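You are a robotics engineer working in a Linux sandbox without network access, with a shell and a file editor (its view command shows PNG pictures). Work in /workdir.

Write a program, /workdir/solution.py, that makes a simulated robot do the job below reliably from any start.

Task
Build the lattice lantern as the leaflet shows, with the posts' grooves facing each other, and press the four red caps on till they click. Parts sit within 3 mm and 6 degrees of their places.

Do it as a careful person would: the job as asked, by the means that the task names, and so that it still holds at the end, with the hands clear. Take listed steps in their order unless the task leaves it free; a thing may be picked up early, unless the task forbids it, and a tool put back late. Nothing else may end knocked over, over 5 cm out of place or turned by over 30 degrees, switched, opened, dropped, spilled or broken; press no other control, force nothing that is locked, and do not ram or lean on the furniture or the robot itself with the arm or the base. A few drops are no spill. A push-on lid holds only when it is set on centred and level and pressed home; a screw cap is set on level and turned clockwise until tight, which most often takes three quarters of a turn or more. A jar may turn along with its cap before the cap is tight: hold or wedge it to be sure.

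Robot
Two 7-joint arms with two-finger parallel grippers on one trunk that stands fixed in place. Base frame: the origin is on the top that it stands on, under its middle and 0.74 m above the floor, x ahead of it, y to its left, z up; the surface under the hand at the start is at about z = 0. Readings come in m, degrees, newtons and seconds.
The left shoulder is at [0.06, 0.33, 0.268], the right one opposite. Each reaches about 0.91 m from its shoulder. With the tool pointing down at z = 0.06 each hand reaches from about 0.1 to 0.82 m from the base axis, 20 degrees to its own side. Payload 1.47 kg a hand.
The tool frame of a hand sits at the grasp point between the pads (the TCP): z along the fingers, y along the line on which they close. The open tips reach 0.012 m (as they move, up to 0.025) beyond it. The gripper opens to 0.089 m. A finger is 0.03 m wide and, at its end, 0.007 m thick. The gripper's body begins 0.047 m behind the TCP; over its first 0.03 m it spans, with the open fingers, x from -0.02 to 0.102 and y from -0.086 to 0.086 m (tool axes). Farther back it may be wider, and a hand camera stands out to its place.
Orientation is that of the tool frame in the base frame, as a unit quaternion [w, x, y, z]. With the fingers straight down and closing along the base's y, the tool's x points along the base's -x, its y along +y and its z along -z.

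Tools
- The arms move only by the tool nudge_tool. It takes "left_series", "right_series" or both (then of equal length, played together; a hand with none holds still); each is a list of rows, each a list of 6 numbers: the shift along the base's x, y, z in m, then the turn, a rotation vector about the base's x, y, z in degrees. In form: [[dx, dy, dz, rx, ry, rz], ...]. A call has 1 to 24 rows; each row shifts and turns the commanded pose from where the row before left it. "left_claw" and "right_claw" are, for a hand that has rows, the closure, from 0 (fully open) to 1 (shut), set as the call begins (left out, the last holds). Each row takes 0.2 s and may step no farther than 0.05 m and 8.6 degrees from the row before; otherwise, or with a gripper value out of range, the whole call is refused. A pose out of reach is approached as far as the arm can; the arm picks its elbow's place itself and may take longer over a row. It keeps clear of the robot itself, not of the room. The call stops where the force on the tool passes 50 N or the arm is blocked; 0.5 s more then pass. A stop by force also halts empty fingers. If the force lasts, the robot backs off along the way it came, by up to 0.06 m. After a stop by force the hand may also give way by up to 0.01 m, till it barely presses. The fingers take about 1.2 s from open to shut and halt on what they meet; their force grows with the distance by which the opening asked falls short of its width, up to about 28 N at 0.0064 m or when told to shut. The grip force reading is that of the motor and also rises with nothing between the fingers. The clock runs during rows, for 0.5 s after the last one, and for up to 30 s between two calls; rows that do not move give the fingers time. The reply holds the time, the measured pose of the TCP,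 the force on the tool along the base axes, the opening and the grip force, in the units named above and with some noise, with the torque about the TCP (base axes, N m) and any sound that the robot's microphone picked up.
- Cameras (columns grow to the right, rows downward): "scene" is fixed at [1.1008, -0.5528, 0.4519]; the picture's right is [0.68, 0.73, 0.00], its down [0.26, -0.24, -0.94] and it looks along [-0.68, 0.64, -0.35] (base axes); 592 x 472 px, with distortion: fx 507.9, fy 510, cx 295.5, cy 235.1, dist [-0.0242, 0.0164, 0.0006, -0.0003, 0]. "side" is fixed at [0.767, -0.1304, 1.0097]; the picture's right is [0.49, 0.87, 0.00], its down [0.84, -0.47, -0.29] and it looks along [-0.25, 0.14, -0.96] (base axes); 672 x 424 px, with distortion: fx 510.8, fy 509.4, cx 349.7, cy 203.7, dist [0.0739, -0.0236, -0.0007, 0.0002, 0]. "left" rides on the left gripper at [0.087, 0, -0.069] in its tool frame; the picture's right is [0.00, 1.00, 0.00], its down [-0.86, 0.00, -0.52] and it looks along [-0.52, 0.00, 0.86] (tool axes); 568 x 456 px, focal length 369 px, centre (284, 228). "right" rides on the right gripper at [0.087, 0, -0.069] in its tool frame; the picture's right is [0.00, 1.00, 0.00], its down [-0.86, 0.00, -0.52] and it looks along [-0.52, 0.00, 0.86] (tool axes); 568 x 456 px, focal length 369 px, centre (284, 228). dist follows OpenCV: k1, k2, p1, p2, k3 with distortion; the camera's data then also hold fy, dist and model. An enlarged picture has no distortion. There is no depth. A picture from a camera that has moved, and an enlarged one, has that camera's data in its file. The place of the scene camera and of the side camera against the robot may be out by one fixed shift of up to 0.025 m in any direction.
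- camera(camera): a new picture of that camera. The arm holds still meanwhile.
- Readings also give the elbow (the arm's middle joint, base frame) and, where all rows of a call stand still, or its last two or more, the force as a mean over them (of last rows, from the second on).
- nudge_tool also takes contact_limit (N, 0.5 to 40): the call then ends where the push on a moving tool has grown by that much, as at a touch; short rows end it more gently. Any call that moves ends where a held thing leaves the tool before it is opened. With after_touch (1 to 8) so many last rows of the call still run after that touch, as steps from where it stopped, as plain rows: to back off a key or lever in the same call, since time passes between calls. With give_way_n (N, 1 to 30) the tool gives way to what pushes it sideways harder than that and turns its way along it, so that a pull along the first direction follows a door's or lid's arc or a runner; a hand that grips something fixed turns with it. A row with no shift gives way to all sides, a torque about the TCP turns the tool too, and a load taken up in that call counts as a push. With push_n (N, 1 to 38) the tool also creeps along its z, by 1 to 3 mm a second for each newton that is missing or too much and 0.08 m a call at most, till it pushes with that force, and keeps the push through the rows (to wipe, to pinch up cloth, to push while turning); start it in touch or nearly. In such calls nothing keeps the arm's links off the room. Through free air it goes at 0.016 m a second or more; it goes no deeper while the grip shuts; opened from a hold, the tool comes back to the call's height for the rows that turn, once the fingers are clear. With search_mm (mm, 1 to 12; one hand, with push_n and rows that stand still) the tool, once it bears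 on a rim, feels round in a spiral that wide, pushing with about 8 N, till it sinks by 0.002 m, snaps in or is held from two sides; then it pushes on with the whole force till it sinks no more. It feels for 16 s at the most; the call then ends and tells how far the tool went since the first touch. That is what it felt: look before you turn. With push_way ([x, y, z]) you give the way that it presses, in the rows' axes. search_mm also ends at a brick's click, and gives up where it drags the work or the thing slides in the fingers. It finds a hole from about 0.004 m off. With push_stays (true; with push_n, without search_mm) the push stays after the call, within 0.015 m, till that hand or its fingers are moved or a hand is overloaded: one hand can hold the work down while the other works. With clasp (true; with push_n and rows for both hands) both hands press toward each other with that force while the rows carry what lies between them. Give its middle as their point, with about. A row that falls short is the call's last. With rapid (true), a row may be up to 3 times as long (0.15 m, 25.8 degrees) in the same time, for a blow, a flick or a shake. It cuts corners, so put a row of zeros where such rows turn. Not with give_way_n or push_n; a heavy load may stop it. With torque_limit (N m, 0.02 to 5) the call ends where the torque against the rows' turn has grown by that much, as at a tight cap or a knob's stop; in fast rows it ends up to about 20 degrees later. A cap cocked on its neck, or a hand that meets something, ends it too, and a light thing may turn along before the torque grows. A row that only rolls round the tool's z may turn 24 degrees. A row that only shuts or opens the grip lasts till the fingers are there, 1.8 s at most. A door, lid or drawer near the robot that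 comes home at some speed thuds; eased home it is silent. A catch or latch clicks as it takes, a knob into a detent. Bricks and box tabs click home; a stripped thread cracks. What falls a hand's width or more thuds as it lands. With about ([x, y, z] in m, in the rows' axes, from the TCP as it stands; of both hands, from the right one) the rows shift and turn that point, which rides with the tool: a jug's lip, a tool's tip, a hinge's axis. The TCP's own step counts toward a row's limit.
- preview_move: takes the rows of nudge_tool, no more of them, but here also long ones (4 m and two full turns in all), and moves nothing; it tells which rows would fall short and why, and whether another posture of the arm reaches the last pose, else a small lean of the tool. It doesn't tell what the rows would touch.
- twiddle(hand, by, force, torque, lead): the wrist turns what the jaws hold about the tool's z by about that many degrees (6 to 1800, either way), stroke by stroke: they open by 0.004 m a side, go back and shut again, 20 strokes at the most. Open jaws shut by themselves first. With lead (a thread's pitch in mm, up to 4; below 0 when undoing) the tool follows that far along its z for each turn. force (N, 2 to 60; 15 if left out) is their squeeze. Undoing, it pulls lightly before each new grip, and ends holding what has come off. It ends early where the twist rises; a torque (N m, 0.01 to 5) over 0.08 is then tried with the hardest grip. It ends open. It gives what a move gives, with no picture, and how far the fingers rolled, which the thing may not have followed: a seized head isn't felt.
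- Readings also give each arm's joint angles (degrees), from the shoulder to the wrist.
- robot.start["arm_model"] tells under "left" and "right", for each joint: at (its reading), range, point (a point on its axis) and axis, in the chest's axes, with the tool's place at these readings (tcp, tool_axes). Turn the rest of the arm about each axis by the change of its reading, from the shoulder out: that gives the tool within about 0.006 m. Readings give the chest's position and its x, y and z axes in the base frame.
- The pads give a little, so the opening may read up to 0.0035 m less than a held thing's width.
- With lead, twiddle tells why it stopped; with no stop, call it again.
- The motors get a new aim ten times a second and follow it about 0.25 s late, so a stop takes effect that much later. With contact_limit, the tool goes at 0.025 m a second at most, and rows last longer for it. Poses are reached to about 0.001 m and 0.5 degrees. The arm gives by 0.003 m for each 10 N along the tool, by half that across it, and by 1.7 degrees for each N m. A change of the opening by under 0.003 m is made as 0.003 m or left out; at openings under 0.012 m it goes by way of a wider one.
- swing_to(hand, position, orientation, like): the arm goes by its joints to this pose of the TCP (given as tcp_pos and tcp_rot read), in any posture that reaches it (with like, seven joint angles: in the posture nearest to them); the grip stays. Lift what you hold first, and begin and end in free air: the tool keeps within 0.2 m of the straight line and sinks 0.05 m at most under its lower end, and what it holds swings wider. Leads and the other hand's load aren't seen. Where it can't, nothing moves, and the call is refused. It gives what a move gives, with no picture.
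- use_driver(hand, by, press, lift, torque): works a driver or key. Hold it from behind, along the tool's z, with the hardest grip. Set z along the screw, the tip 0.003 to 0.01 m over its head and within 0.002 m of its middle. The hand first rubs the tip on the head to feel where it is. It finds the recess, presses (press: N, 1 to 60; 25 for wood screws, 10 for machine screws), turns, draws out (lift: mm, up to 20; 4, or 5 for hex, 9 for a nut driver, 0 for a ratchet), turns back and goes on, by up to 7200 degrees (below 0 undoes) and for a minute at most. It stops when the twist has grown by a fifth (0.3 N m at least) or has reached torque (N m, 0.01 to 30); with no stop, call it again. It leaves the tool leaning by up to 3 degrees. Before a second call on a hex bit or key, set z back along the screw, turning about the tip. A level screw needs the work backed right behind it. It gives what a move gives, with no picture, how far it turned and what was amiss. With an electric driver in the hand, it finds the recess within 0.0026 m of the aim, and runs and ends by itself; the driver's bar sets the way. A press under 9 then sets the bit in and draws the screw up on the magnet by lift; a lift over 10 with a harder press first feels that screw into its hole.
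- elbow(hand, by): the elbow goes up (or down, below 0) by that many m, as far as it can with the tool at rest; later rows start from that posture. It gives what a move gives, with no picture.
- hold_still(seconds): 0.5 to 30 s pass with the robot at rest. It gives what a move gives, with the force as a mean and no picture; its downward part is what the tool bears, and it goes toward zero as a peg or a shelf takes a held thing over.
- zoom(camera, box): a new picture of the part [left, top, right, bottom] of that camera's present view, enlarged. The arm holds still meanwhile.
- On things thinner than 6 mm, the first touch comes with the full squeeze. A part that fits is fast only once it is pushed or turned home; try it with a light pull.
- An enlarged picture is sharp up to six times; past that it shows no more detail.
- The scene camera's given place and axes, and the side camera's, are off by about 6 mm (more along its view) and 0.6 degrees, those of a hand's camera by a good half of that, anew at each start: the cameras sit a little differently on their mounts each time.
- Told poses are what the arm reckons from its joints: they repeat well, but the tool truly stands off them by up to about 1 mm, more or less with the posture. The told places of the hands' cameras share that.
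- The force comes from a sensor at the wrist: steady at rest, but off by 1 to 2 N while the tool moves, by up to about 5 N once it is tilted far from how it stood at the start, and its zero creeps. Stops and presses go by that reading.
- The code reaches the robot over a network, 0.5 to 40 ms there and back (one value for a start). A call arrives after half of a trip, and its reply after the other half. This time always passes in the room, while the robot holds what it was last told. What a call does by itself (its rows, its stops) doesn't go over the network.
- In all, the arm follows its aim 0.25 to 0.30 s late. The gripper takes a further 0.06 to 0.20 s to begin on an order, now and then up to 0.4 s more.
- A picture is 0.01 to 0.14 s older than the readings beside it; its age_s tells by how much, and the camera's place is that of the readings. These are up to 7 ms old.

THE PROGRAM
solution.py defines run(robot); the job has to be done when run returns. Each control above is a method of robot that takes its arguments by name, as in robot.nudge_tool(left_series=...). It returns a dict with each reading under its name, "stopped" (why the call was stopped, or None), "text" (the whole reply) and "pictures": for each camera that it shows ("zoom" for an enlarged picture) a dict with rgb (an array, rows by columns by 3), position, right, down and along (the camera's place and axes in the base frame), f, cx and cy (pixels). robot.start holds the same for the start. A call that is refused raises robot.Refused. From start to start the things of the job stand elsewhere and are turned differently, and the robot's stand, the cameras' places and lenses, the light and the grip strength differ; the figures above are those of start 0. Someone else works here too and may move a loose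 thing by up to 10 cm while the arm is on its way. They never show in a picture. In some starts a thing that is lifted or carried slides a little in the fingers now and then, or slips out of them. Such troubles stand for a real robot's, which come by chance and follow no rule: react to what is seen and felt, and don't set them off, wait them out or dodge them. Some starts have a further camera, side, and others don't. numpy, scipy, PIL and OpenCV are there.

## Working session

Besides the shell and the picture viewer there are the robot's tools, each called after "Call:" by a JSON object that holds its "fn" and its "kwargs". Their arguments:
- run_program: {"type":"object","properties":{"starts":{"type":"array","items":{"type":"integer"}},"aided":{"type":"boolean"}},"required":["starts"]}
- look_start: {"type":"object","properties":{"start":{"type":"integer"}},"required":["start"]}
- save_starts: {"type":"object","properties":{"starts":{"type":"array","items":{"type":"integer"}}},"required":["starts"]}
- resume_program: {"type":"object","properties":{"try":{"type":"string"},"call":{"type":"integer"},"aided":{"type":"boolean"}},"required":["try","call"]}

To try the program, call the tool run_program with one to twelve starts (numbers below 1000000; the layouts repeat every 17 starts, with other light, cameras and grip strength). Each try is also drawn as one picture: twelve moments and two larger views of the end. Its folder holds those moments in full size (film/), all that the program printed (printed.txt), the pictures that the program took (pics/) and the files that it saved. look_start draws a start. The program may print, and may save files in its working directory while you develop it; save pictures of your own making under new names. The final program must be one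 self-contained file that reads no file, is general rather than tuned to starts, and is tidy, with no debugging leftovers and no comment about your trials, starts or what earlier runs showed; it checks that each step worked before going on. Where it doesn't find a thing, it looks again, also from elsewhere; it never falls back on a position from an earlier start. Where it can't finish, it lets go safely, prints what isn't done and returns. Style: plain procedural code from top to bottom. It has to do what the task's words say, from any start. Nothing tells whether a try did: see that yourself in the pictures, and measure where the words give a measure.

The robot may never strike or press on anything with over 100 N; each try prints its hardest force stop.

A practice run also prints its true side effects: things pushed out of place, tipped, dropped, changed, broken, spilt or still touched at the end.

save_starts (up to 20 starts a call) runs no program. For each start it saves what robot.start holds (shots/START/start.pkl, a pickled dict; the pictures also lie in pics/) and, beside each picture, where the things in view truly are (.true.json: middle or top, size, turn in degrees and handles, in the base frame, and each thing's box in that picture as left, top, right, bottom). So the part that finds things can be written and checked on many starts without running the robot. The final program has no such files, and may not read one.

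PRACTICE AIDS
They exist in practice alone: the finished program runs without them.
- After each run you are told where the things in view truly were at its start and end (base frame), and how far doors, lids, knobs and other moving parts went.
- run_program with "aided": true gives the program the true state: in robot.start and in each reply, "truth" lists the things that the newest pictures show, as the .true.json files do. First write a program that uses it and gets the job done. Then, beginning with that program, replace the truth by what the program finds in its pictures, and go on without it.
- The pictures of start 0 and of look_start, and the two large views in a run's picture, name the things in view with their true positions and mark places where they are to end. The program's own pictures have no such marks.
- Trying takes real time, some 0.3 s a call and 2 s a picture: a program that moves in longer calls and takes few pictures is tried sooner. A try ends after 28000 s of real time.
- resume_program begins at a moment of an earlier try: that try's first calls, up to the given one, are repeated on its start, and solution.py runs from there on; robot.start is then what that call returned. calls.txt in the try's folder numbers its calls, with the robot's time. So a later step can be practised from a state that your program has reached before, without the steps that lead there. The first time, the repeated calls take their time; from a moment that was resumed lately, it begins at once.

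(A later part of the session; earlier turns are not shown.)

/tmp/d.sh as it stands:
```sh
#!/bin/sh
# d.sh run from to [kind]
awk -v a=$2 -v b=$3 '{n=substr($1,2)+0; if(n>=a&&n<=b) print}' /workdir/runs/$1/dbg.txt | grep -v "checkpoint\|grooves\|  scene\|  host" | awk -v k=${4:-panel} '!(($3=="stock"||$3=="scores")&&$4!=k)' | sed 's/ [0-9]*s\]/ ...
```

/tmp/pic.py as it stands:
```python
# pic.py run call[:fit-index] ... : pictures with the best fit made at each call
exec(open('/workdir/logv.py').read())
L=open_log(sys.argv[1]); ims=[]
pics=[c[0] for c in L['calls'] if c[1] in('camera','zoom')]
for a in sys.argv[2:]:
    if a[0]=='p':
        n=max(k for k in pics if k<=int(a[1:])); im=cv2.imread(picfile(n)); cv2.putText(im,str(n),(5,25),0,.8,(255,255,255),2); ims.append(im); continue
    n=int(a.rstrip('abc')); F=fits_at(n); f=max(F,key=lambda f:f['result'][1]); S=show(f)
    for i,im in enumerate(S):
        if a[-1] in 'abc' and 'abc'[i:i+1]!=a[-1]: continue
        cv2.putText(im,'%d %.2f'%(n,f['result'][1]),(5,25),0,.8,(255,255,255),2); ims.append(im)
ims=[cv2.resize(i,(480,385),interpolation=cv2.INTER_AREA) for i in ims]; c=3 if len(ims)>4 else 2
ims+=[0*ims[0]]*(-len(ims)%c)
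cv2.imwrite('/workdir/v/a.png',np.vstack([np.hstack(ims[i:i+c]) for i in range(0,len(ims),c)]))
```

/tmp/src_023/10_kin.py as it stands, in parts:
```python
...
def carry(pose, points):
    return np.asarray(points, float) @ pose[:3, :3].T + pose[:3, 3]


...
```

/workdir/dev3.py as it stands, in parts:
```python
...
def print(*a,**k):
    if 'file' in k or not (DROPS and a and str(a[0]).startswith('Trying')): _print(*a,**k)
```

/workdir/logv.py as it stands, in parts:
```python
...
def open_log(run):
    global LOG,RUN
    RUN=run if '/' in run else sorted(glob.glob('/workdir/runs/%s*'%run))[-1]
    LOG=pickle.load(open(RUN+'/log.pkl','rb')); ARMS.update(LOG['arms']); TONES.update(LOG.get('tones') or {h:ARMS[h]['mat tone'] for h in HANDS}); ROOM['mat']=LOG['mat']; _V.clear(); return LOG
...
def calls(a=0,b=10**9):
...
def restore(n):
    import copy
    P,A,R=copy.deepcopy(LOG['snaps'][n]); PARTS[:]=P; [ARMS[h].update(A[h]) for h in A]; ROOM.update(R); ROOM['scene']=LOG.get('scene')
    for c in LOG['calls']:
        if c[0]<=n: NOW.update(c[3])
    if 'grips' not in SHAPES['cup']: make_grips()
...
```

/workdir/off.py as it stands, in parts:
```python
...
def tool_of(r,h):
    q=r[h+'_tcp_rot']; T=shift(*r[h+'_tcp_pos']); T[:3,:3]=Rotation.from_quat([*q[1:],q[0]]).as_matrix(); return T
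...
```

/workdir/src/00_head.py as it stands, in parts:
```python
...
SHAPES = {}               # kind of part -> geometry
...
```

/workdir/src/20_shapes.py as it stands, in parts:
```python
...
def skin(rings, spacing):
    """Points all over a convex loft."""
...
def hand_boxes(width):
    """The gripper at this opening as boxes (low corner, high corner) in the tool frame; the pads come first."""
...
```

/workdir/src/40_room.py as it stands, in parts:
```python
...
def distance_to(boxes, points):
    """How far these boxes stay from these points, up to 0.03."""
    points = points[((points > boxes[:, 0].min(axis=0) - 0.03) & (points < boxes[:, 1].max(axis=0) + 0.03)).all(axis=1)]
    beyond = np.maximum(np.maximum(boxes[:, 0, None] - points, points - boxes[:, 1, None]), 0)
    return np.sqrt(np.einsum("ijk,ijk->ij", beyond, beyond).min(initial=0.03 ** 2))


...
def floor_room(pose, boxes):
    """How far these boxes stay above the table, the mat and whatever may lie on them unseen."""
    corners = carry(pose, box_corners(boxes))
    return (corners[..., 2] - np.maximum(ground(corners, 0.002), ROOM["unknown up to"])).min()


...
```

View /workdir/v/a.png

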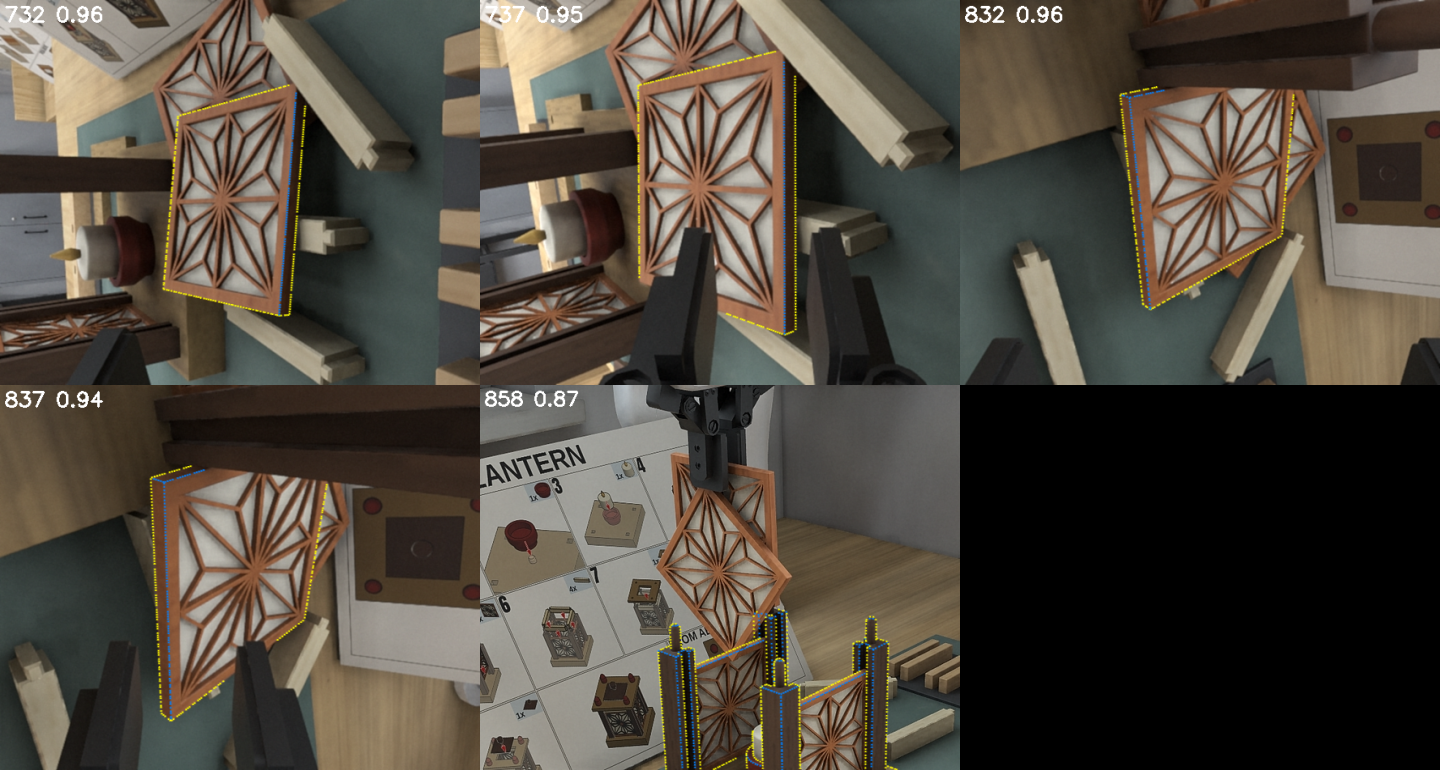

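```bash
cd /workdir && cat > /tmp/c.py <<'EOF'
exec(open('/workdir/logv.py').read())
L=open_log(sys.argv[1])
for a in sys.argv[2:]:
    x,y=a.split('-'); calls(int(x),int(y)); print()
EOF
python /tmp/c.py 024_start72 735-739 752-755 768-771 | cut -c1-220; /tmp/d.sh 024_start70 403 935 panel 170 | grep -v "lantern\|scores"
```

```text
735 nudge l 3 rows sum [-16.0, -33.4, -25.2, -0.0, 0.1, -0.2] -> [402.5, 242.3, 74.1] F[-0.6, 0.4, 0.5] M[0.02, -0.07, 0.09] w25.6 
736 nudge l 1 rows sum [0.0, 0.0, 0.0, 0.0, 0.0, 0.0] -> [402.8, 242.4, 74.3] F[-0.6, 0.4, 0.4] M[0.02, -0.06, 0.1] w25.6 
737 zoom l  
738 nudge l 9 rows sum [-15.8, -29.6, -24.2, -0.0, 0.1, 0.3] contact_limit=5 -> [394.3, 226.7, 62.0] F[-0.6, 0.1, 2.1] M[0.05, -0.05, 0.05] w25.6 ose now lies on the row's line, as far along as the tool got
739 nudge l 6 rows sum [24.5, 49.2, 37.2, 0.0, 0.0, -0.0] -> [419.2, 276.2, 97.9] F[-0.7, -0.3, -0.1] M[0.02, -0.04, 0.08] w25.6 

752 nudge l 1 rows sum [0.0, 0.0, 0.0, 0.0, 0.0, 0.0] -> [399.0, 235.1, 74.4] F[-0.6, 0.3, 0.5] M[0.03, -0.06, 0.09] w26.5 
753 zoom l  
754 nudge l 9 rows sum [-16.2, -30.0, -23.8, 0.1, -0.0, 0.1] contact_limit=5 -> [389.6, 217.1, 61.1] F[0.1, 0.2, 2.1] M[0.02, -0.07, 0.1] w26.5 ose now lies on the row's line, as far along as the tool got
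755 nudge l 6 rows sum [26.7, 50.2, 38.6, 0.1, 0.1, -0.1] -> [415.4, 268.0, 98.4] F[-0.5, -0.2, 0.3] M[0.05, -0.04, 0.05] w26.5 

768 nudge l 1 rows sum [0.0, 0.0, 0.0, 0.0, 0.0, 0.0] -> [398.9, 223.6, 73.5] F[-0.6, 0.4, 0.4] M[0.02, -0.05, 0.08] w26.0 
769 zoom l  
770 nudge l 9 rows sum [-18.4, -28.5, -22.8, 0.0, -0.2, -0.0] contact_limit=5 -> [389.5, 208.5, 62.1] F[-0.9, 0.2, 0.7] M[0.02, -0.06, 0.1] w26.0 ose now lies on the row's line, as far along as the tool got
771 nudge l 6 rows sum [30.3, 46.1, 36.7, 0.0, -0.2, -0.0] -> [419.7, 254.3, 98.9] F[-0.5, 0.1, 0.5] M[0.05, -0.05, 0.06] w26.0 

[403] seated post [ 0.5 -0.1  0.5] 0.5556 [(1.83, 0.96, 0), (1.78, 0.95, 0.05), (1.63, 0.96, 0.2)] 
[403] FETCH panel left seat 3 cost 0.318 hold (0.0 0.0 86.6|-0.00 -180.00 -0.00) open 0.03
[411] measured panel (492.5 324.0 16.7|0.07 -0.04 90.05) -> (492.6 324.2 16.4|0.04 0.17 90.05) 
[416] last look 0.3094 0.9506
[419] gripped 0.006 off [ 0.1 -0.1  0.1  0.2  0.1 -0.4] [0.4, -0.6, 0.0]
[421] DELIVER panel seat 3 rise 0.0 q [-45.  -8.   0. 114.   0.  74.  45.]
[423] TEST DROP panel (463.5 161.0 180.7|-0.13 0.13 90.49)
[424] SOUND heard thud
[426] SETBACK test drop
[427] SETBACK the panel has left the fingers
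[453] stock panel 4 of 4 (444.0 324.0 16.7|0.42 -0.09 90.10) (396.0 324.0 16.0|0.17 -0.04 90.12) (347.6 323.8 15.8|0.32 0.24 90.10) (398.3 324.7 31.9|24.30 -24.62 -87.25)
[461] measured panel (347.6 323.8 15.8|0.32 0.24 90.10) -> (351.5 324.8 16.7|-1.49 -1.57 90.20) 
[469] measured panel (398.3 324.7 31.9|24.30 -24.62 -87.25) -> 
[469] SETBACK the panel is not where it was
[494] stock panel 4 of 4 (444.3 323.0 16.2|-0.22 0.52 90.16) (394.8 323.8 18.5|1.37 0.64 89.93) (347.2 323.8 16.6|0.89 0.56 90.01) (507.7 108.4 28.2|-11.18 106.14 122.47)
[494] FETCH panel left seat 1 cost 0.4912 hold (0.0 0.0 86.6|-0.00 -180.00 -0.00) open 0.03
[502] measured panel (444.3 323.0 16.2|-0.22 0.52 90.16) -> (444.9 324.4 16.4|-0.25 0.04 90.12) 
[507] last look 0.4977 0.9753
[510] gripped 0.006 off [-0.2 -0.2 -0.7 -0.   0.  -0. ] [-0.1, -0.5, 0.2]
[512] DELIVER panel seat 1 rise 0.0 q [ -36.    8.    0.   95.   -0.   76. -127.]
[524] seat panel sights [12.9 12.  10.9] moved [ 0.5 -0.6 -0.1] -0.0612 base 
[528] hold panel ('(-0.5 -0.4 0.2|0.12 0.48 0.32)', 1.57, 0.89) ('(-1.5 -0.2 -0.0|0.11 0.09 0.07)', 1.52, 0.96) (-0.1 0.0 -0.0|0.01 -0.00 -0.02) 0.8992 
[534] feel (0, 0) off [ 0.4 -0.3 -0.4 -0.2  0.1  0.3] sunk 6.0041 force [-0.4 -0.2 -0.2] [10. -2. -1.]
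[540] push 5 short 2.611 force [-1.5 -0.8  3.6]
[542] push 15 short 2.2707 force [-2.2 -1.4  7.9]
[553] seated panel [ 0.7  0.  -0.3] 0.4133 [(1.5, 0.93, 0), (1.44, 0.92, 0.05), (1.31, 0.93, 0.2)] 
[553] FETCH panel left seat 3 cost 7.0016 hold (0.0 0.0 107.6|-0.00 -180.00 -0.00) open 0.026
[562] measured panel (507.7 108.4 28.2|-11.18 106.14 122.47) -> (507.1 107.8 28.5|-10.44 109.90 119.30) 
[567] last look 0.3397 0.9765
[569] SETBACK the fingers met something beside the panel
[569] FETCH panel left seat 3 cost 8.2268 hold (0.0 0.0 107.6|-0.00 -180.00 -0.00) open 0.026
[577] measured panel (507.1 107.8 28.5|-10.44 109.90 119.30) -> (507.5 106.6 28.5|-10.30 109.80 119.34) 
[582] last look 0.2891 0.9764
[584] SETBACK the fingers met something beside the panel
[593] measured panel (507.5 106.6 28.5|-10.30 109.80 119.34) -> (491.1 114.2 -27.9|8.09 53.94 -2.66) 
[593] FETCH panel left seat 3 cost 1.2021 hold (22.3 0.0 83.6|-0.00 -165.00 -0.00) open 0.03
[600] measured panel (394.8 323.8 18.5|1.37 0.64 89.93) -> (396.7 323.9 17.0|-0.09 -0.16 90.04) 
[605] last look 0.7751 0.9339
[608] gripped 0.006 off [0.  0.6 0.7 0.1 0.  0.1] [0.0, -0.4, 0.1]
[610] DELIVER panel seat 3 rise 0.0 q [-50.   2.   0. 102.  10.  88.  38.]
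[611] TEST DROP panel (430.4 251.1 142.0|-0.03 -4.11 92.48)
[612] SOUND heard thud
[614] SETBACK test drop
[615] SETBACK the panel has left the fingers
[643] stock panel 3 of 3 (345.8 324.5 12.8|0.65 0.59 90.48) (424.0 145.7 23.6|61.78 56.62 91.07) (513.1 155.1 -47.3|4.05 5.33 -80.87)
[651] measured panel (513.1 155.1 -47.3|4.05 5.33 -80.87) -> (516.0 199.0 37.4|93.44 -18.53 8.50) 
[651] FETCH panel left seat 3 cost 9.8514 hold (48.5 0.0 106.2|-0.00 -150.00 -0.00) open 0.026
[658] measured panel (424.0 145.7 23.6|61.78 56.62 91.07) -> (424.0 145.8 22.7|61.81 58.09 89.92) 
[663] last look 0.2261 0.9737
[666] gripped 0.0139 off [ 0.2  0.8 -2.9  0.6  0.1  0.3] [-1.5, 0.5, 4.8]
[668] DELIVER panel seat 3 rise 0.004 q [-56.  15.   0.  83.  17. 108.  36.]
[680] seat panel sights [5.4 4.9] moved [ 0.3 -0.2  0.7] -0.0444 base 
[684] hold panel ('(2.0 -0.0 -2.1|-0.85 -3.97 -0.00)', 1.51, 0.98) ('(2.3 -0.1 -2.2|-0.84 -4.15 0.03)', 1.39, 0.98) (0.3 0.0 -0.2|0.10 -0.16 0.08) 0.979 
[690] feel (0, 0) off [ 0.  -0.2 -0.3  0.2  0.1 -0.2] sunk 6.4474 force [ 0.3 -0.2 -0.1] [11.  5.  0.]
[696] push 5 short -0.1581 force [ 0.3 -0.5  0.4]
[707] seated panel [0.6 0.  0.3] 0.2564 [(1.3, 0.95, 0), (1.25, 0.95, 0.05), (1.09, 0.94, 0.2)] 
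[707] FETCH panel right seat 2 cost 11.3725 hold (-22.3 -0.0 83.6|-178.46 0.00 -23.49) open 0.03
[716] measured panel (345.8 324.5 12.8|0.65 0.59 90.48) -> (348.4 325.1 16.5|-0.10 -0.46 90.19) 
[721] last look 0.4084 0.9589
[724] gripped 0.006 off [-0.   0.3 -0.2 -0.1  0.3  0.2] [-0.8, 0.6, 0.4]
[726] DELIVER panel seat 2 rise 0.0 q [  43.   23.    0.   74.   10.   94. -137.]
[727] TEST DROP panel (428.0 104.9 193.0|-3.89 2.63 168.13)
[728] SOUND heard thud
[730] SETBACK test drop
[731] SETBACK the panel has left the fingers
[759] stock panel 2 of 2 (346.0 77.9 15.5|-1.76 32.59 -89.47) (357.2 76.1 47.0|86.73 -87.89 -60.16)
[766] measured panel (346.0 77.9 15.5|-1.76 32.59 -89.47) -> 
[766] SETBACK the panel is not where it was
[793] stock panel 2 of 2 (356.3 75.7 49.7|85.42 -90.79 -57.20) (509.7 229.7 38.2|94.17 -11.69 14.96)
[802] measured panel (356.3 75.7 49.7|85.42 -90.79 -57.20) -> (354.2 76.3 43.9|85.49 -90.94 -56.76) 
[802] FETCH panel left seat 2 cost 17.5102 hold (0.0 0.0 107.6|180.00 -0.00 -0.00) open 0.026
[811] measured panel (509.7 229.7 38.2|94.17 -11.69 14.96) -> (509.8 228.6 37.1|94.60 -11.51 14.77) 
[816] last look 0.7087 0.9512
[818] SETBACK the fingers met something beside the panel
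[818] FETCH panel left seat 2 cost 17.4709 hold (0.0 0.0 107.6|-0.00 -180.00 -0.00) open 0.026
[827] measured panel (509.8 228.6 37.1|94.60 -11.51 14.77) -> (509.1 227.5 36.2|94.29 -11.03 15.58) 
[832] last look 0.4557 0.9647
[834] SETBACK the fingers met something beside the panel
[842] measured panel (509.1 227.5 36.2|94.29 -11.03 15.58) -> (510.8 224.5 35.4|94.05 -10.77 15.06) 
[842] FETCH panel left seat 2 cost 18.131 hold (0.0 0.0 107.6|180.00 -0.00 -0.00) open 0.026
[851] measured panel (510.8 224.5 35.4|94.05 -10.77 15.06) -> (510.9 224.8 35.8|94.30 -10.93 14.70) 
[856] last look 0.4819 0.9557
[858] SETBACK the fingers met something beside the panel
[858] DRAG left (513.5 176.5 61.2|179.98 2.69 -0.00) [  0. -20.   0.] [  0. -20.   0.] 8.0463
[864] touched [  -0.6    0.2   -1.8  114.6    1.7 -120.9]
[865] leg [  -1.8   18.4   -1.2   -3.4  229.1 -350. ] [-0.7, 1.7, 5.2]
[876] measured panel (510.9 204.8 35.8|94.30 -10.93 14.70) -> (548.8 108.8 -71.6|0.04 -14.03 2.13) 
[876] FETCH panel left seat 0 cost 15.6304 hold (48.5 0.0 106.2|-0.00 -150.00 -0.00) open 0.026
[884] measured panel (525.3 108.3 22.5|-178.58 -3.33 -21.97) -> (502.2 201.9 22.1|91.34 -6.50 14.37) 
[884] SETBACK the panel lies otherwise than it seemed
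[884] FETCH panel left seat 2 cost 24.4755 hold (22.5 0.0 121.2|173.87 -0.00 -46.59) open 0.026
[891] measured panel (354.2 76.3 43.9|85.49 -90.94 -56.76) -> (354.9 76.6 44.6|85.84 -90.76 -57.08) 
[896] last look 0.6088 0.9631
[899] gripped 0.0148 off [-0.9 -0.  -1.8  0.1 -0.5  0.1] [0.0, -0.7, 4.8]
[901] DELIVER panel seat 2 rise 0.032 q [-45.  28.  30.  65. -24. 118. -20.]
[912] seat panel sights [9.3] moved [ 0.5 -0.2  0.3] -0.3493 base 
[916] hold panel ('(-0.2 -0.6 2.3|1.37 5.45 1.46)', 0.85, 0.52) ('(-6.1 -0.6 -4.0|1.75 6.60 1.91)', 0.79, 0.61) (-0.8 -0.0 0.3|0.71 0.71 0.59) 0.6113 
[916] SETBACK the panel has slid in the fingers
[917] DELIVER panel seat 2 rise 0.032 q [-52. -30.   0. 139.  37.  55. 108.]
[927] seat panel sights [7.9 5.7 5.2] moved [ 0.6 -0.1  0.4] -0.2565 base 
[931] hold panel ('(4.7 -0.2 2.3|5.38 -4.76 -6.45)', 1.07, 0.8) ('(5.4 0.3 2.0|2.82 -4.17 -5.30)', 0.95, 0.71) (0.0 0.0 0.0|0.09 -0.05 0.04) 0.8016 
[931] SETBACK the panel has slid in the fingers
[931] TEST FAILED panel
```

```bash
cd /workdir && python /tmp/pic.py 024_start70 562a 567 811a 816 896 p914 p915 p929 p930; python /tmp/c.py 024_start70 568-568 583-583 817-817 833-833 857-857 897-903 | cut -c1-200
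```

```text
568 nudge l 9 rows sum [5.6, -27.0, -30.9, 0.1, -0.4, -0.1] contact_limit=5 -> [510.7, 217.2, 65.4] F[0.5, -1.4, 0.5] M[0.22, 0.07, -0.04] w26.0 ose now lies on the row's line, as far along as the too

583 nudge l 9 rows sum [2.2, -33.8, -23.0, 0.3, 0.2, -0.1] contact_limit=5 -> [514.2, 225.9, 63.7] F[0.2, -0.8, 2.2] M[0.23, 0.09, -0.11] w25.2 ose now lies on the row's line, as far along as the tool

817 nudge l 9 rows sum [9.7, -26.5, -30.3, 0.2, 0.3, 0.1] contact_limit=5 -> [500.9, 241.0, 64.5] F[0.4, -1.8, 0.2] M[0.24, 0.05, 0.0] w25.7 ose now lies on the row's line, as far along as the tool go

833 nudge l 9 rows sum [9.3, -26.0, -30.1, 0.1, 0.1, -0.1] contact_limit=5 -> [501.4, 238.0, 63.2] F[0.5, -2.4, 1.6] M[0.23, 0.03, -0.01] w25.7 ose now lies on the row's line, as far along as the tool

857 nudge l 9 rows sum [7.9, -33.8, -21.9, -0.1, 0.2, 0.1] contact_limit=5 -> [503.5, 244.4, 60.4] F[0.1, -3.2, 2.3] M[0.29, 0.01, -0.01] w25.7 ose now lies on the row's line, as far along as the tool

897 nudge l 9 rows sum [-13.2, -19.7, -33.9, 0.1, -0.1, 0.2] contact_limit=5 -> [354.5, 119.1, 66.4] F[0.1, -0.8, -0.3] M[0.11, 0.01, -0.09] w26.0 
898 nudge l 2 rows sum [-0.0, -1.4, -2.7, -0.4, -0.3, -0.3] contact_limit=5 -> [355.2, 118.4, 64.2] F[0.4, -0.6, -0.2] M[0.09, 0.06, -0.1] w26.0 
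899 nudge l 1 rows sum [0.0, 0.0, 0.0, 0.0, 0.0, 0.0] left_claw=1.0 -> [355.4, 117.7, 65.5] F[0.0, -0.7, 4.8] M[0.21, 0.51, -0.11] w14.8 
900 nudge l 13 rows sum [0.0, 0.0, 150.0, 0.0, 0.0, 0.0] -> [354.8, 118.5, 213.3] F[0.2, -1.0, -0.8] M[0.12, 0.02, -0.1] w6.0 
901 nudge l 2 rows sum [0.0, 0.0, 0.0, 0.0, 0.0, 0.0] -> [354.8, 118.5, 213.5] F[0.2, -1.1, -0.6] M[0.14, 0.02, -0.1] w6.0 
902 swing l like [44, -21, -25, 124, 26, 84, 108] -> [354.9, 119.1, 333.5] F[0.2, -0.8, -0.7] M[0.11, 0.03, -0.09] w6.0 q[41, -20, -22, 124, 26, 84, 107] 
903 swing l like [45, 28, -30, 65, 24, 118, 20] -> [465.7, 74.4, 327.9] F[0.1, 0.0, -1.0] M[0.03, 0.06, -0.02] w6.0 q[42, 28, -27, 65, 23, 118, 21] 
```

View /workdir/v/a.png

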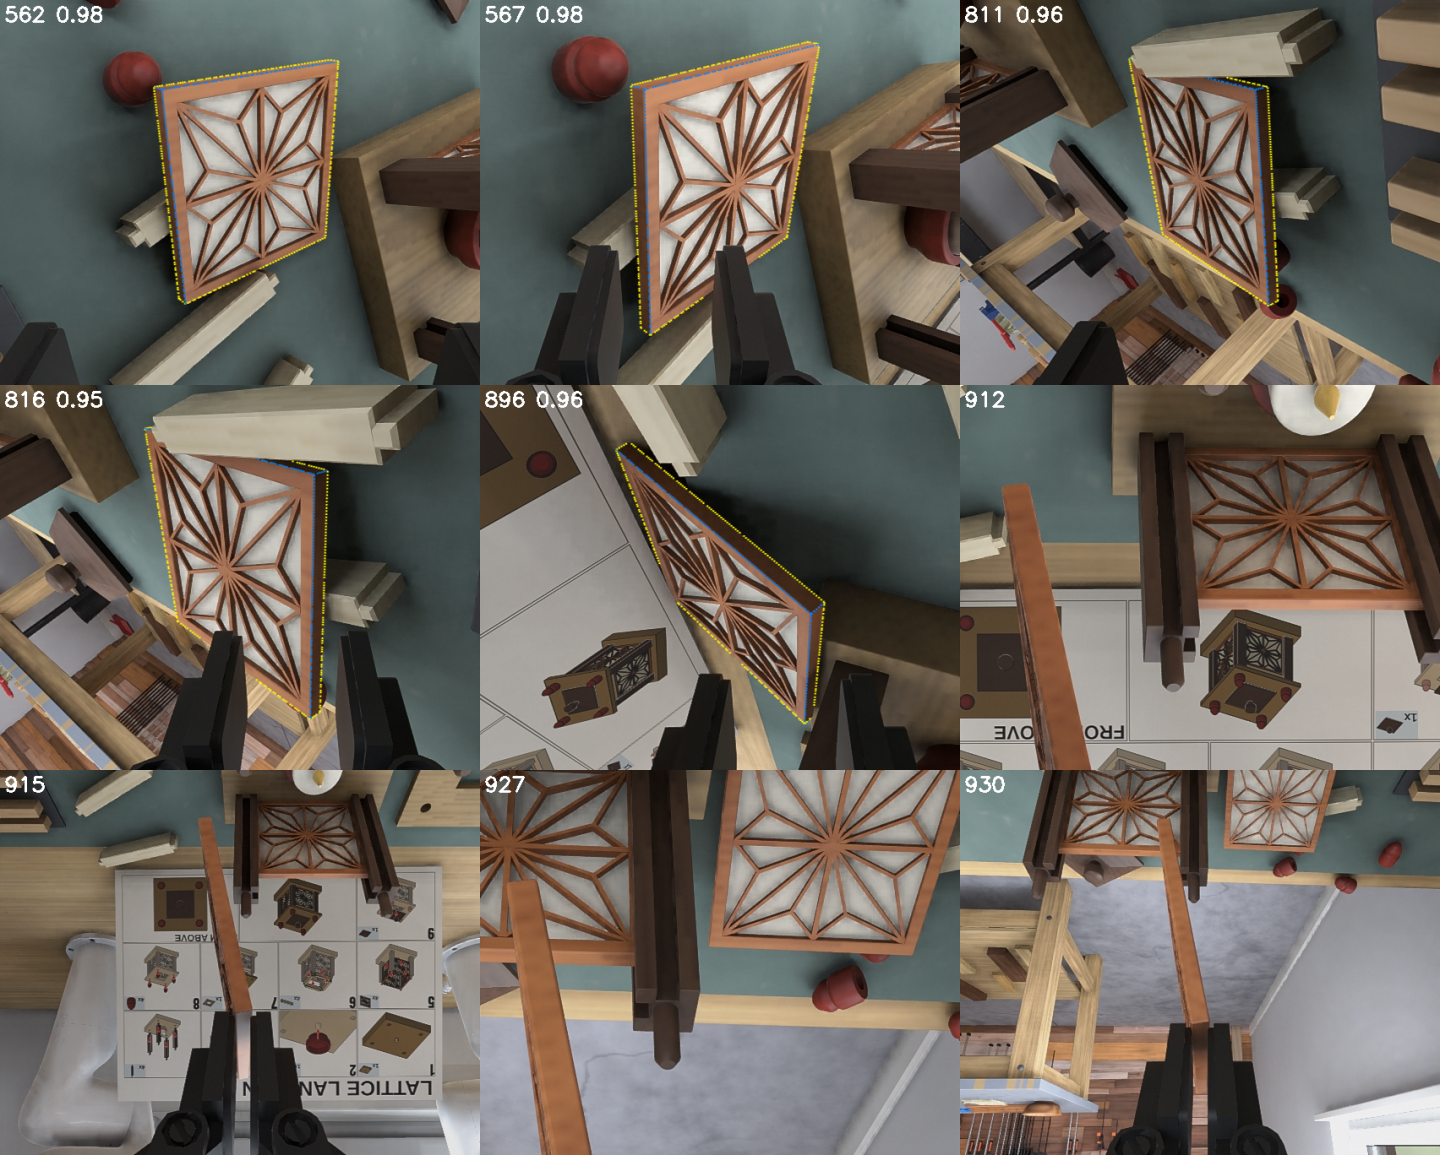

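```bash
cd /workdir && cat > /tmp/t10.py <<'EOF'
exec(open('/workdir/logv.py').read())
def dbg(*a): pass
import re
for run in sys.argv[1:]:
    L=open_log(run); C={c[0]:c for c in L['calls']}
    for l in open(RUN+'/dbg.txt'):
        m=re.match(r'\[(\d+) .*(met something beside|gripped)',l)
        if not m: continue
        n=int(m[1]); k=max(s for s in L['snaps'] if s<n-3); restore(k)
        f=[f for f in L['fits'] if f['who']=='close_in' and f['at']<n][-1]
        if f['items'][0][0]!='panel': continue
        pose=f['items'][0][1]; h=f['views'][0]['camera']; a=f['at']
        if pose[2,2]>0.97: continue
        e=max(j for j in range(a,n+1) if 'contact_limit' in C[j][2])
        T0=tool_of(C[a-1][3],h); T=tool_of(C[e][3],h); w=C[e][3][h+'_width']; B=hand_boxes(w)
        go=(inv(T0)@T)[:3,3]*1e3
        sk=skin(SHAPES['panel']['bodies'][0],0.001)
        out=[]
        for P in (pose,f['result'][0]@pose):
            pts=carry(inv(T)@P,sk); out.append([round(distance_to(B[i:i+1],pts)*1e3,1) for i in range(len(B))])
        near=sorted((round(distance_to(B,carry(inv(T)@p,SHAPES[kk]['skin']))*1e3,1),kk) for kk,p in f['others'])[:2]
        nrm=(inv(T)@pose)[:3,1]
        print(run[-2:],n,m[2][:7],'went',go.round(1),'w',round(w*1e3,1),'panel',out[0][:4],min(out[0][4:]),'last',out[1][:2],near,'floor',round(floor_room(T,B)*1e3,1),'lean',round(np.degrees(np.arccos(abs(nrm[1])))),'dF',(T[:3,:3].T@(np.array(C[e][3][h+'_contact_force'])-C[a-1][3][h+'_contact_force'])).round(1),'dM',(T[:3,:3].T@(np.array(C[e][3][h+'_moment'])-C[a-1][3][h+'_moment'])*100).round(0))
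EOF
python /tmp/t10.py 024_start68 024_start70 024_start72 024_start81
```

```text
68 756 gripped went [ 0.1 -0.  44.1] w 26.2 panel [np.float64(2.1), np.float64(1.2), np.float64(2.2), np.float64(7.6)] 21.0 last [np.float64(2.1), np.float64(1.2)] [(np.float64(8.9), 'post'), (np.float64(10.6), 'candle')] floor 86.1 lean 45 dF [ 0.2 -0.2 -0.1] dM [-5. -3.  1.]
68 919 gripped went [ 22.6 -51.1  25.9] w 6.1 panel [np.float64(30.0), np.float64(30.0), np.float64(30.0), np.float64(30.0)] 30.0 last [np.float64(30.0), np.float64(30.0)] [(np.float64(16.1), 'post'), (np.float64(29.4), 'post')] floor 106.4 lean 48 dF [-0.1  0.1  0.3] dM [ 4. -3.  0.]
68 987 met som went [-1.3  1.2 37.5] w 25.5 panel [np.float64(18.7), np.float64(1.2), np.float64(21.0), np.float64(9.3)] 30.0 last [np.float64(17.8), np.float64(2.0)] [(np.float64(9.6), 'panel'), (np.float64(14.4), 'post')] floor 95.3 lean 0 dF [ 0.1  0.6 -1.1] dM [-2.  0.  1.]
68 1012 gripped went [ 0.2  0.3 44.6] w 26.2 panel [np.float64(1.9), np.float64(18.1), np.float64(1.9), np.float64(18.2)] 23.9 last [np.float64(2.1), np.float64(17.9)] [(np.float64(3.8), 'panel'), (np.float64(20.4), 'post')] floor 108.6 lean 1 dF [ 0.4 -0.1  0.4] dM [-2. -5. -0.]
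70 569 met som went [-0.6 -0.6 23.7] w 26.0 panel [np.float64(15.9), np.float64(6.8), np.float64(22.3), np.float64(13.9)] 30.0 last [np.float64(15.7), np.float64(6.6)] [(np.float64(30.0), 'base'), (np.float64(30.0), 'candle')] floor 18.2 lean 45 dF [-0.  -0.2 -0.2] dM [-4.  0. -1.]
70 584 met som went [ 0.3 -0.2 20.1] w 25.2 panel [np.float64(19.6), np.float64(9.8), np.float64(24.7), np.float64(17.8)] 30.0 last [np.float64(19.7), np.float64(10.0)] [(np.float64(30.0), 'base'), (np.float64(30.0), 'candle')] floor 17.9 lean 30 dF [-0.3  0.7 -1.2] dM [-4.  1. -1.]
70 666 gripped went [-0.2  1.8 44.8] w 26.0 panel [np.float64(4.5), np.float64(1.3), np.float64(12.1), np.float64(1.3)] 20.4 last [np.float64(4.4), np.float64(1.3)] [(np.float64(4.5), 'panel'), (np.float64(4.7), 'rail')] floor 20.3 lean 45 dF [ 0.3 -0.1  0. ] dM [-3. -4.  0.]
70 818 met som went [ 0.4  0.  23.7] w 25.7 panel [np.float64(6.7), np.float64(15.8), np.float64(13.7), np.float64(22.2)] 30.0 last [np.float64(7.3), np.float64(16.0)] [(np.float64(30.0), 'base'), (np.float64(30.0), 'candle')] floor 17.4 lean 45 dF [0.2 0.1 0.1] dM [ 2. -3. -1.]
70 834 met som went [-0.1  0.9 25. ] w 25.7 panel [np.float64(15.5), np.float64(4.4), np.float64(21.8), np.float64(11.4)] 30.0 last [np.float64(15.7), np.float64(4.7)] [(np.float64(30.0), 'base'), (np.float64(30.0), 'candle')] floor 16.1 lean 45 dF [ 0.5  0.8 -0.6] dM [-10.   0.   1.]
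70 858 met som went [-0.7 -1.8 23.2] w 25.7 panel [np.float64(6.7), np.float64(19.4), np.float64(14.5), np.float64(24.0)] 30.0 last [np.float64(7.0), np.float64(19.4)] [(np.float64(30.0), 'base'), (np.float64(30.0), 'candle')] floor 14.7 lean 30 dF [-0.3 -2.2 -0.2] dM [-3. -1.  2.]
70 899 gripped went [ 0.5  0.4 44.4] w 26.0 panel [np.float64(2.6), np.float64(3.7), np.float64(3.0), np.float64(11.3)] 24.5 last [np.float64(2.4), np.float64(3.8)] [(np.float64(6.3), 'base'), (np.float64(7.2), 'post')] floor 17.7 lean 45 dF [ 0.1  0.2 -0.1] dM [ 4. -2. -0.]
72 739 met som went [ 0.5 -0.  21.7] w 25.6 panel [np.float64(3.5), np.float64(14.2), np.float64(11.7), np.float64(21.9)] 30.0 last [np.float64(3.4), np.float64(13.9)] [(np.float64(14.8), 'rail'), (np.float64(30.0), 'base')] floor 17.2 lean 45 dF [ 0.2 -1.5 -0.7] dM [-3.  5.  1.]
72 755 met som went [ 0.2  0.7 24.3] w 26.5 panel [np.float64(13.1), np.float64(2.4), np.float64(20.8), np.float64(10.2)] 30.0 last [np.float64(13.0), np.float64(2.2)] [(np.float64(16.9), 'rail'), (np.float64(30.0), 'base')] floor 16.2 lean 45 dF [ 0.5  1.3 -1.1] dM [-1.  1.  1.]
72 771 met som went [-0.4 -0.5 21.1] w 26.0 panel [np.float64(4.1), np.float64(14.2), np.float64(12.2), np.float64(21.8)] 30.0 last [np.float64(4.2), np.float64(14.4)] [(np.float64(21.7), 'rail'), (np.float64(25.6), 'rail')] floor 16.6 lean 45 dF [ 0.2 -0.4  0.1] dM [-0. -2. -0.]
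72 788 met som went [ 0.7  1.6 33.9] w 26.9 panel [np.float64(7.4), np.float64(1.1), np.float64(15.0), np.float64(3.5)] 23.7 last [np.float64(7.1), np.float64(1.2)] [(np.float64(13.5), 'rail'), (np.float64(19.5), 'rail')] floor 9.9 lean 45 dF [-0.1  1.9 -0.4] dM [-5.  2.  1.]
72 840 gripped went [-0.   0.4 44.9] w 26.0 panel [np.float64(1.3), np.float64(2.2), np.float64(7.7), np.float64(2.2)] 21.0 last [np.float64(1.5), np.float64(2.1)] [(np.float64(10.2), 'post'), (np.float64(16.0), 'base')] floor 18.2 lean 45 dF [0.3 0.2 0.4] dM [ 4. -4.  1.]
81 570 gripped went [-0.6 -0.7 44.8] w 26.0 panel [np.float64(3.2), np.float64(2.4), np.float64(10.9), np.float64(2.8)] 20.8 last [np.float64(3.1), np.float64(2.4)] [(np.float64(4.4), 'rail'), (np.float64(6.1), 'rail')] floor 9.7 lean 45 dF [-0.3 -0.1  0.3] dM [-1.  5.  1.]
81 626 gripped went [-0.1 -1.9 45.8] w 25.7 panel [np.float64(1.2), np.float64(0.1), np.float64(1.2), np.float64(7.1)] 13.9 last [np.float64(1.2), np.float64(0.0)] [(np.float64(7.3), 'panel'), (np.float64(30.0), 'base')] floor 44.1 lean 45 dF [-0.4  0.2  0.4] dM [ 4.  5. -1.]
81 679 gripped went [-0.1  0.3 44.9] w 29.5 panel [np.float64(12.0), np.float64(11.3), np.float64(12.1), np.float64(11.3)] 12.3 last [np.float64(12.4), np.float64(10.3)] [(np.float64(30.0), 'base'), (np.float64(30.0), 'candle')] floor 72.8 lean 0 dF [0.2 0.1 0.2] dM [-1. -4. -0.]
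81 800 gripped went [-0.  -0.1 45.4] w 26.0 panel [np.float64(2.2), np.float64(13.6), np.float64(2.2), np.float64(16.0)] 23.4 last [np.float64(2.0), np.float64(14.2)] [(np.float64(30.0), 'base'), (np.float64(30.0), 'candle')] floor 78.7 lean 15 dF [ 0.3 -0.4 -0.1] dM [-5. -3.  0.]
81 855 met som went [ 1.3  0.7 37.3] w 25.7 panel [np.float64(9.3), np.float64(1.6), np.float64(17.0), np.float64(7.0)] 28.1 last [np.float64(9.8), np.float64(1.4)] [(np.float64(30.0), 'base'), (np.float64(30.0), 'candle')] floor 22.6 lean 45 dF [ 0.2  1.1 -0.6] dM [-3. -1. -0.]
81 870 met som went [ 0.8  0.9 27.2] w 25.7 panel [np.float64(14.9), np.float64(1.0), np.float64(20.4), np.float64(9.2)] 30.0 last [np.float64(15.3), np.float64(0.9)] [(np.float64(30.0), 'base'), (np.float64(30.0), 'candle')] floor 22.4 lean 30 dF [-0.   1.5 -0.2] dM [-3.  8. -1.]
81 878 gripped went [ 0.8  0.9 27.2] w 25.7 panel [np.float64(14.9), np.float64(1.0), np.float64(20.4), np.float64(9.2)] 30.0 last [np.float64(15.3), np.float64(0.9)] [(np.float64(30.0), 'base'), (np.float64(30.0), 'candle')] floor 22.4 lean 30 dF [-0.   1.5 -0.2] dM [-3.  8. -1.]
81 912 gripped went [ 0.8  0.9 27.2] w 25.7 panel [np.float64(14.9), np.float64(1.0), np.float64(20.4), np.float64(9.2)] 30.0 last [np.float64(15.3), np.float64(0.9)] [(np.float64(30.0), 'base'), (np.float64(30.0), 'candle')] floor 22.4 lean 30 dF [-0.   1.5 -0.2] dM [-3.  8. -1.]
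81 946 gripped went [ 0.8  0.9 27.2] w 25.7 panel [np.float64(14.9), np.float64(1.0), np.float64(20.4), np.float64(9.2)] 30.0 last [np.float64(15.3), np.float64(0.9)] [(np.float64(30.0), 'base'), (np.float64(30.0), 'candle')] floor 22.4 lean 30 dF [-0.   1.5 -0.2] dM [-3.  8. -1.]
81 984 gripped went [ 0.8  0.9 27.2] w 25.7 panel [np.float64(14.9), np.float64(1.0), np.float64(20.4), np.float64(9.2)] 30.0 last [np.float64(15.3), np.float64(0.9)] [(np.float64(30.0), 'base'), (np.float64(30.0), 'candle')] floor 22.4 lean 30 dF [-0.   1.5 -0.2] dM [-3.  8. -1.]
81 1018 gripped went [ 0.8  0.9 27.2] w 25.7 panel [np.float64(14.9), np.float64(1.0), np.float64(20.4), np.float64(9.2)] 30.0 last [np.float64(15.3), np.float64(0.9)] [(np.float64(30.0), 'base'), (np.float64(30.0), 'candle')] floor 22.4 lean 30 dF [-0.   1.5 -0.2] dM [-3.  8. -1.]
81 1052 gripped went [ 0.8  0.9 27.2] w 25.7 panel [np.float64(14.9), np.float64(1.0), np.float64(20.4), np.float64(9.2)] 30.0 last [np.float64(15.3), np.float64(0.9)] [(np.float64(30.0), 'base'), (np.float64(30.0), 'candle')] floor 22.4 lean 30 dF [-0.   1.5 -0.2] dM [-3.  8. -1.]
81 1091 gripped went [ 0.8  0.9 27.2] w 25.7 panel [np.float64(14.9), np.float64(1.0), np.float64(20.4), np.float64(9.2)] 30.0 last [np.float64(15.3), np.float64(0.9)] [(np.float64(30.0), 'base'), (np.float64(30.0), 'candle')] floor 22.4 lean 30 dF [-0.   1.5 -0.2] dM [-3.  8. -1.]
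```

```bash
cd /workdir && /tmp/d.sh 024_start81 626 915 panel 170 | grep -v "lantern\|scores\|seat panel\|SOUND"; python /tmp/pic.py 024_start81 673a p682 p694 p695 p712 p713 784a 848a 878a
```

```text
[626] gripped 0.0071 off [-1.6 -2.8 -3.6 -0.2  0.6 -1.1] [-0.1, 3.1, 2.9]
[628] DELIVER panel seat 0 rise 0.01 q [-41.  30.   0.  60.   2. 120.   5.]
[629] TEST DROP panel (751.8 229.0 228.4|21.53 -61.21 -14.81)
[632] SETBACK test drop
[633] SETBACK the panel has left the fingers
[662] stock panel 2 of 2 (768.9 201.4 39.6|-2.55 -31.26 26.45) (679.3 219.0 34.9|55.44 -104.05 -104.40)
[662] FETCH panel left seat 0 cost 11.697 hold (22.3 -0.0 83.6|178.46 -0.00 -23.49) open 0.03
[671] measured panel (768.9 201.4 39.6|-2.55 -31.26 26.45) -> (765.4 208.9 38.1|3.54 -29.38 24.70) 
[676] last look 1.0947 0.6718
[679] gripped 0.0059 off [ 0.6 -0.9  0.3 -0.7 -0.3 -0. ] [-1.1, 2.0, -0.2]
[681] DELIVER panel seat 0 rise 0.0 q [-41.  11.   0.  90.   1.  94.   5.]
[697] hold panel ('(-0.5 0.0 0.9|0.16 0.64 0.10)', 1.04, 0.62) ('(0.6 0.0 21.2|0.20 -11.76 0.03)', 1.02, 0.67) (0.1 0.1 0.3|-0.16 -0.16 -0.21) 0.6062 
[699] SETBACK the panel met something above its seat
[700] DELIVER panel seat 0 rise 0.0 q [-41.  12.   0.  89.   1.  95.   5.]
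[714] hold panel ('(-14.6 -0.0 -18.0|0.12 -8.42 0.21)', 0.96, 0.59) ('(0.0 -0.0 0.1|-0.02 -0.42 0.02)', 0.96, 0.55) (0.1 0.1 -0.2|-0.00 -0.09 -0.16) 0.5956 
[714] SETBACK the panel has slid in the fingers
[715] DELIVER panel seat 0 rise 0.01 q [-40.   6.   0. 100.   0.  81.   5.]
[729] hold panel ('(-0.3 -0.2 -0.7|-0.13 0.54 0.11)', 1.14, 0.6) ('(3.8 -0.4 -20.2|-0.17 1.02 0.37)', 1.11, 0.62) (-0.1 -0.1 1.2|-0.01 0.41 0.13) 0.5873 
[731] SETBACK the panel met something above its seat
[732] DELIVER panel seat 0 rise 0.018 q [-41.   7.   0.  98.   1.  82.   5.]
[746] hold panel ('(0.2 0.2 0.9|0.13 0.81 -0.19)', 1.14, 0.63) ('(-0.1 -1.6 -16.2|-2.74 18.11 0.53)', 1.1, 0.65) (0.2 0.1 0.0|-0.04 -0.22 -0.11) 0.6406 
[748] SETBACK the panel met something above its seat
[749] DELIVER panel seat 0 rise 0.02 q [-40.   8.   0.  98.   0.  83.   5.]
[763] hold panel ('(0.3 -0.0 -0.1|-0.06 -0.51 -0.15)', 1.08, 0.59) ('(8.6 -0.0 -13.3|-0.06 -8.33 -0.21)', 1.03, 0.59) (1.0 0.1 -0.6|0.17 0.43 0.07) 0.6373 
[765] SETBACK the panel met something above its seat
[766] LAY DOWN (765.4 208.9 38.1|3.54 -29.38 24.70) 0.0
[771] hold panel ('(0.6 -0.1 0.5|-0.62 -0.45 -0.18)', 0.79, 0.48) ('(3.2 -0.4 -19.8|-0.82 6.35 0.04)', 0.69, 0.48) (0.1 -0.0 0.1|-0.05 -0.35 0.03) 0.5 
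[775] FETCH panel left seat 0 cost 11.5129 hold (-22.3 0.0 83.6|0.00 165.00 0.00) open 0.03
[784] measured panel (765.4 208.9 38.1|3.54 -29.38 24.70) -> (798.0 226.5 62.9|109.13 24.05 -117.52) 
[784] SETBACK the panel lies otherwise than it seemed
[784] FETCH panel left seat 2 cost 16.7216 hold (0.0 0.0 107.6|180.00 -0.00 -0.00) open 0.026
[792] measured panel (798.0 226.5 62.9|18.59 -84.33 19.65) -> (796.8 224.1 64.8|18.25 -89.02 19.32) 
[797] last look 1.1725 0.8654
[800] gripped 0.0087 off [-0.1  0.2  0.1 -0.7 -0.5 -0.2] [0.2, -1.9, 0.0]
[802] DELIVER panel seat 2 rise 0.0 q [ -85.    5.   60.   99.   -4.   79. -158.]
[817] hold panel ('(-0.0 0.2 -3.4|0.02 0.17 -0.13)', 1.55, 0.97) ('(-0.5 0.1 -3.5|0.01 0.47 -0.06)', 1.44, 0.97) (-0.4 -0.1 -0.2|0.01 0.30 0.07) 0.9667 
[823] feel (0, 0) off [ 0.3  0.4  0.3 -0.1  0.1  0.1] sunk 6.5758 force [ 0.   0.2 -0.1] [ 5.  1. -1.]
[829] push 5 short 1.922 force [ 0.4 -1.   0.6]
[840] seated panel [-0.4 -0.4  0.2] 0.3573 [(1.53, 0.88, 0), (1.47, 0.87, 0.05), (1.33, 0.88, 0.2)] 
[840] FETCH panel left seat 0 cost 21.6574 hold (-48.5 0.0 106.2|0.00 150.00 0.00) open 0.026
[848] measured panel (679.3 219.0 34.9|55.44 -104.05 -104.40) -> (674.2 218.5 44.6|59.59 -111.55 -100.96) 
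[853] last look 0.5009 0.9774
[855] SETBACK the fingers met something beside the panel
[855] FETCH panel left seat 0 cost 22.0426 hold (-48.5 0.0 99.2|0.00 150.00 0.00) open 0.026
[863] measured panel (674.2 218.5 44.6|59.59 -111.55 -100.96) -> (674.2 218.3 44.5|59.51 -111.56 -101.11) 
[868] last look 0.5106 0.9649
[870] SETBACK the fingers met something beside the panel
[878] measured panel (674.2 218.3 44.5|59.51 -111.56 -101.11) -> (637.4 238.3 -65.5|-12.82 -20.50 134.09) 
[878] SETBACK no panel can be gripped where it lies
[903] stock panel 1 of 1 (674.0 217.7 41.2|57.97 -110.45 -101.34)
[912] measured panel (674.0 217.7 41.2|57.97 -110.45 -101.34) -> (644.0 230.2 -62.9|-21.50 -16.33 132.66) 
[912] SETBACK no panel can be gripped where it liesTraceback (most recent call last):
  File "/tmp/pic.py", line 8, in <module>
    n=int(a.rstrip('abc')); F=fits_at(n); f=max(F,key=lambda f:f['result'][1]); S=show(f)
                                            ~~~^^^^^^^^^^^^^^^^^^^^^^^^^^^^^^^
ValueError: max() iterable argument is empty
```

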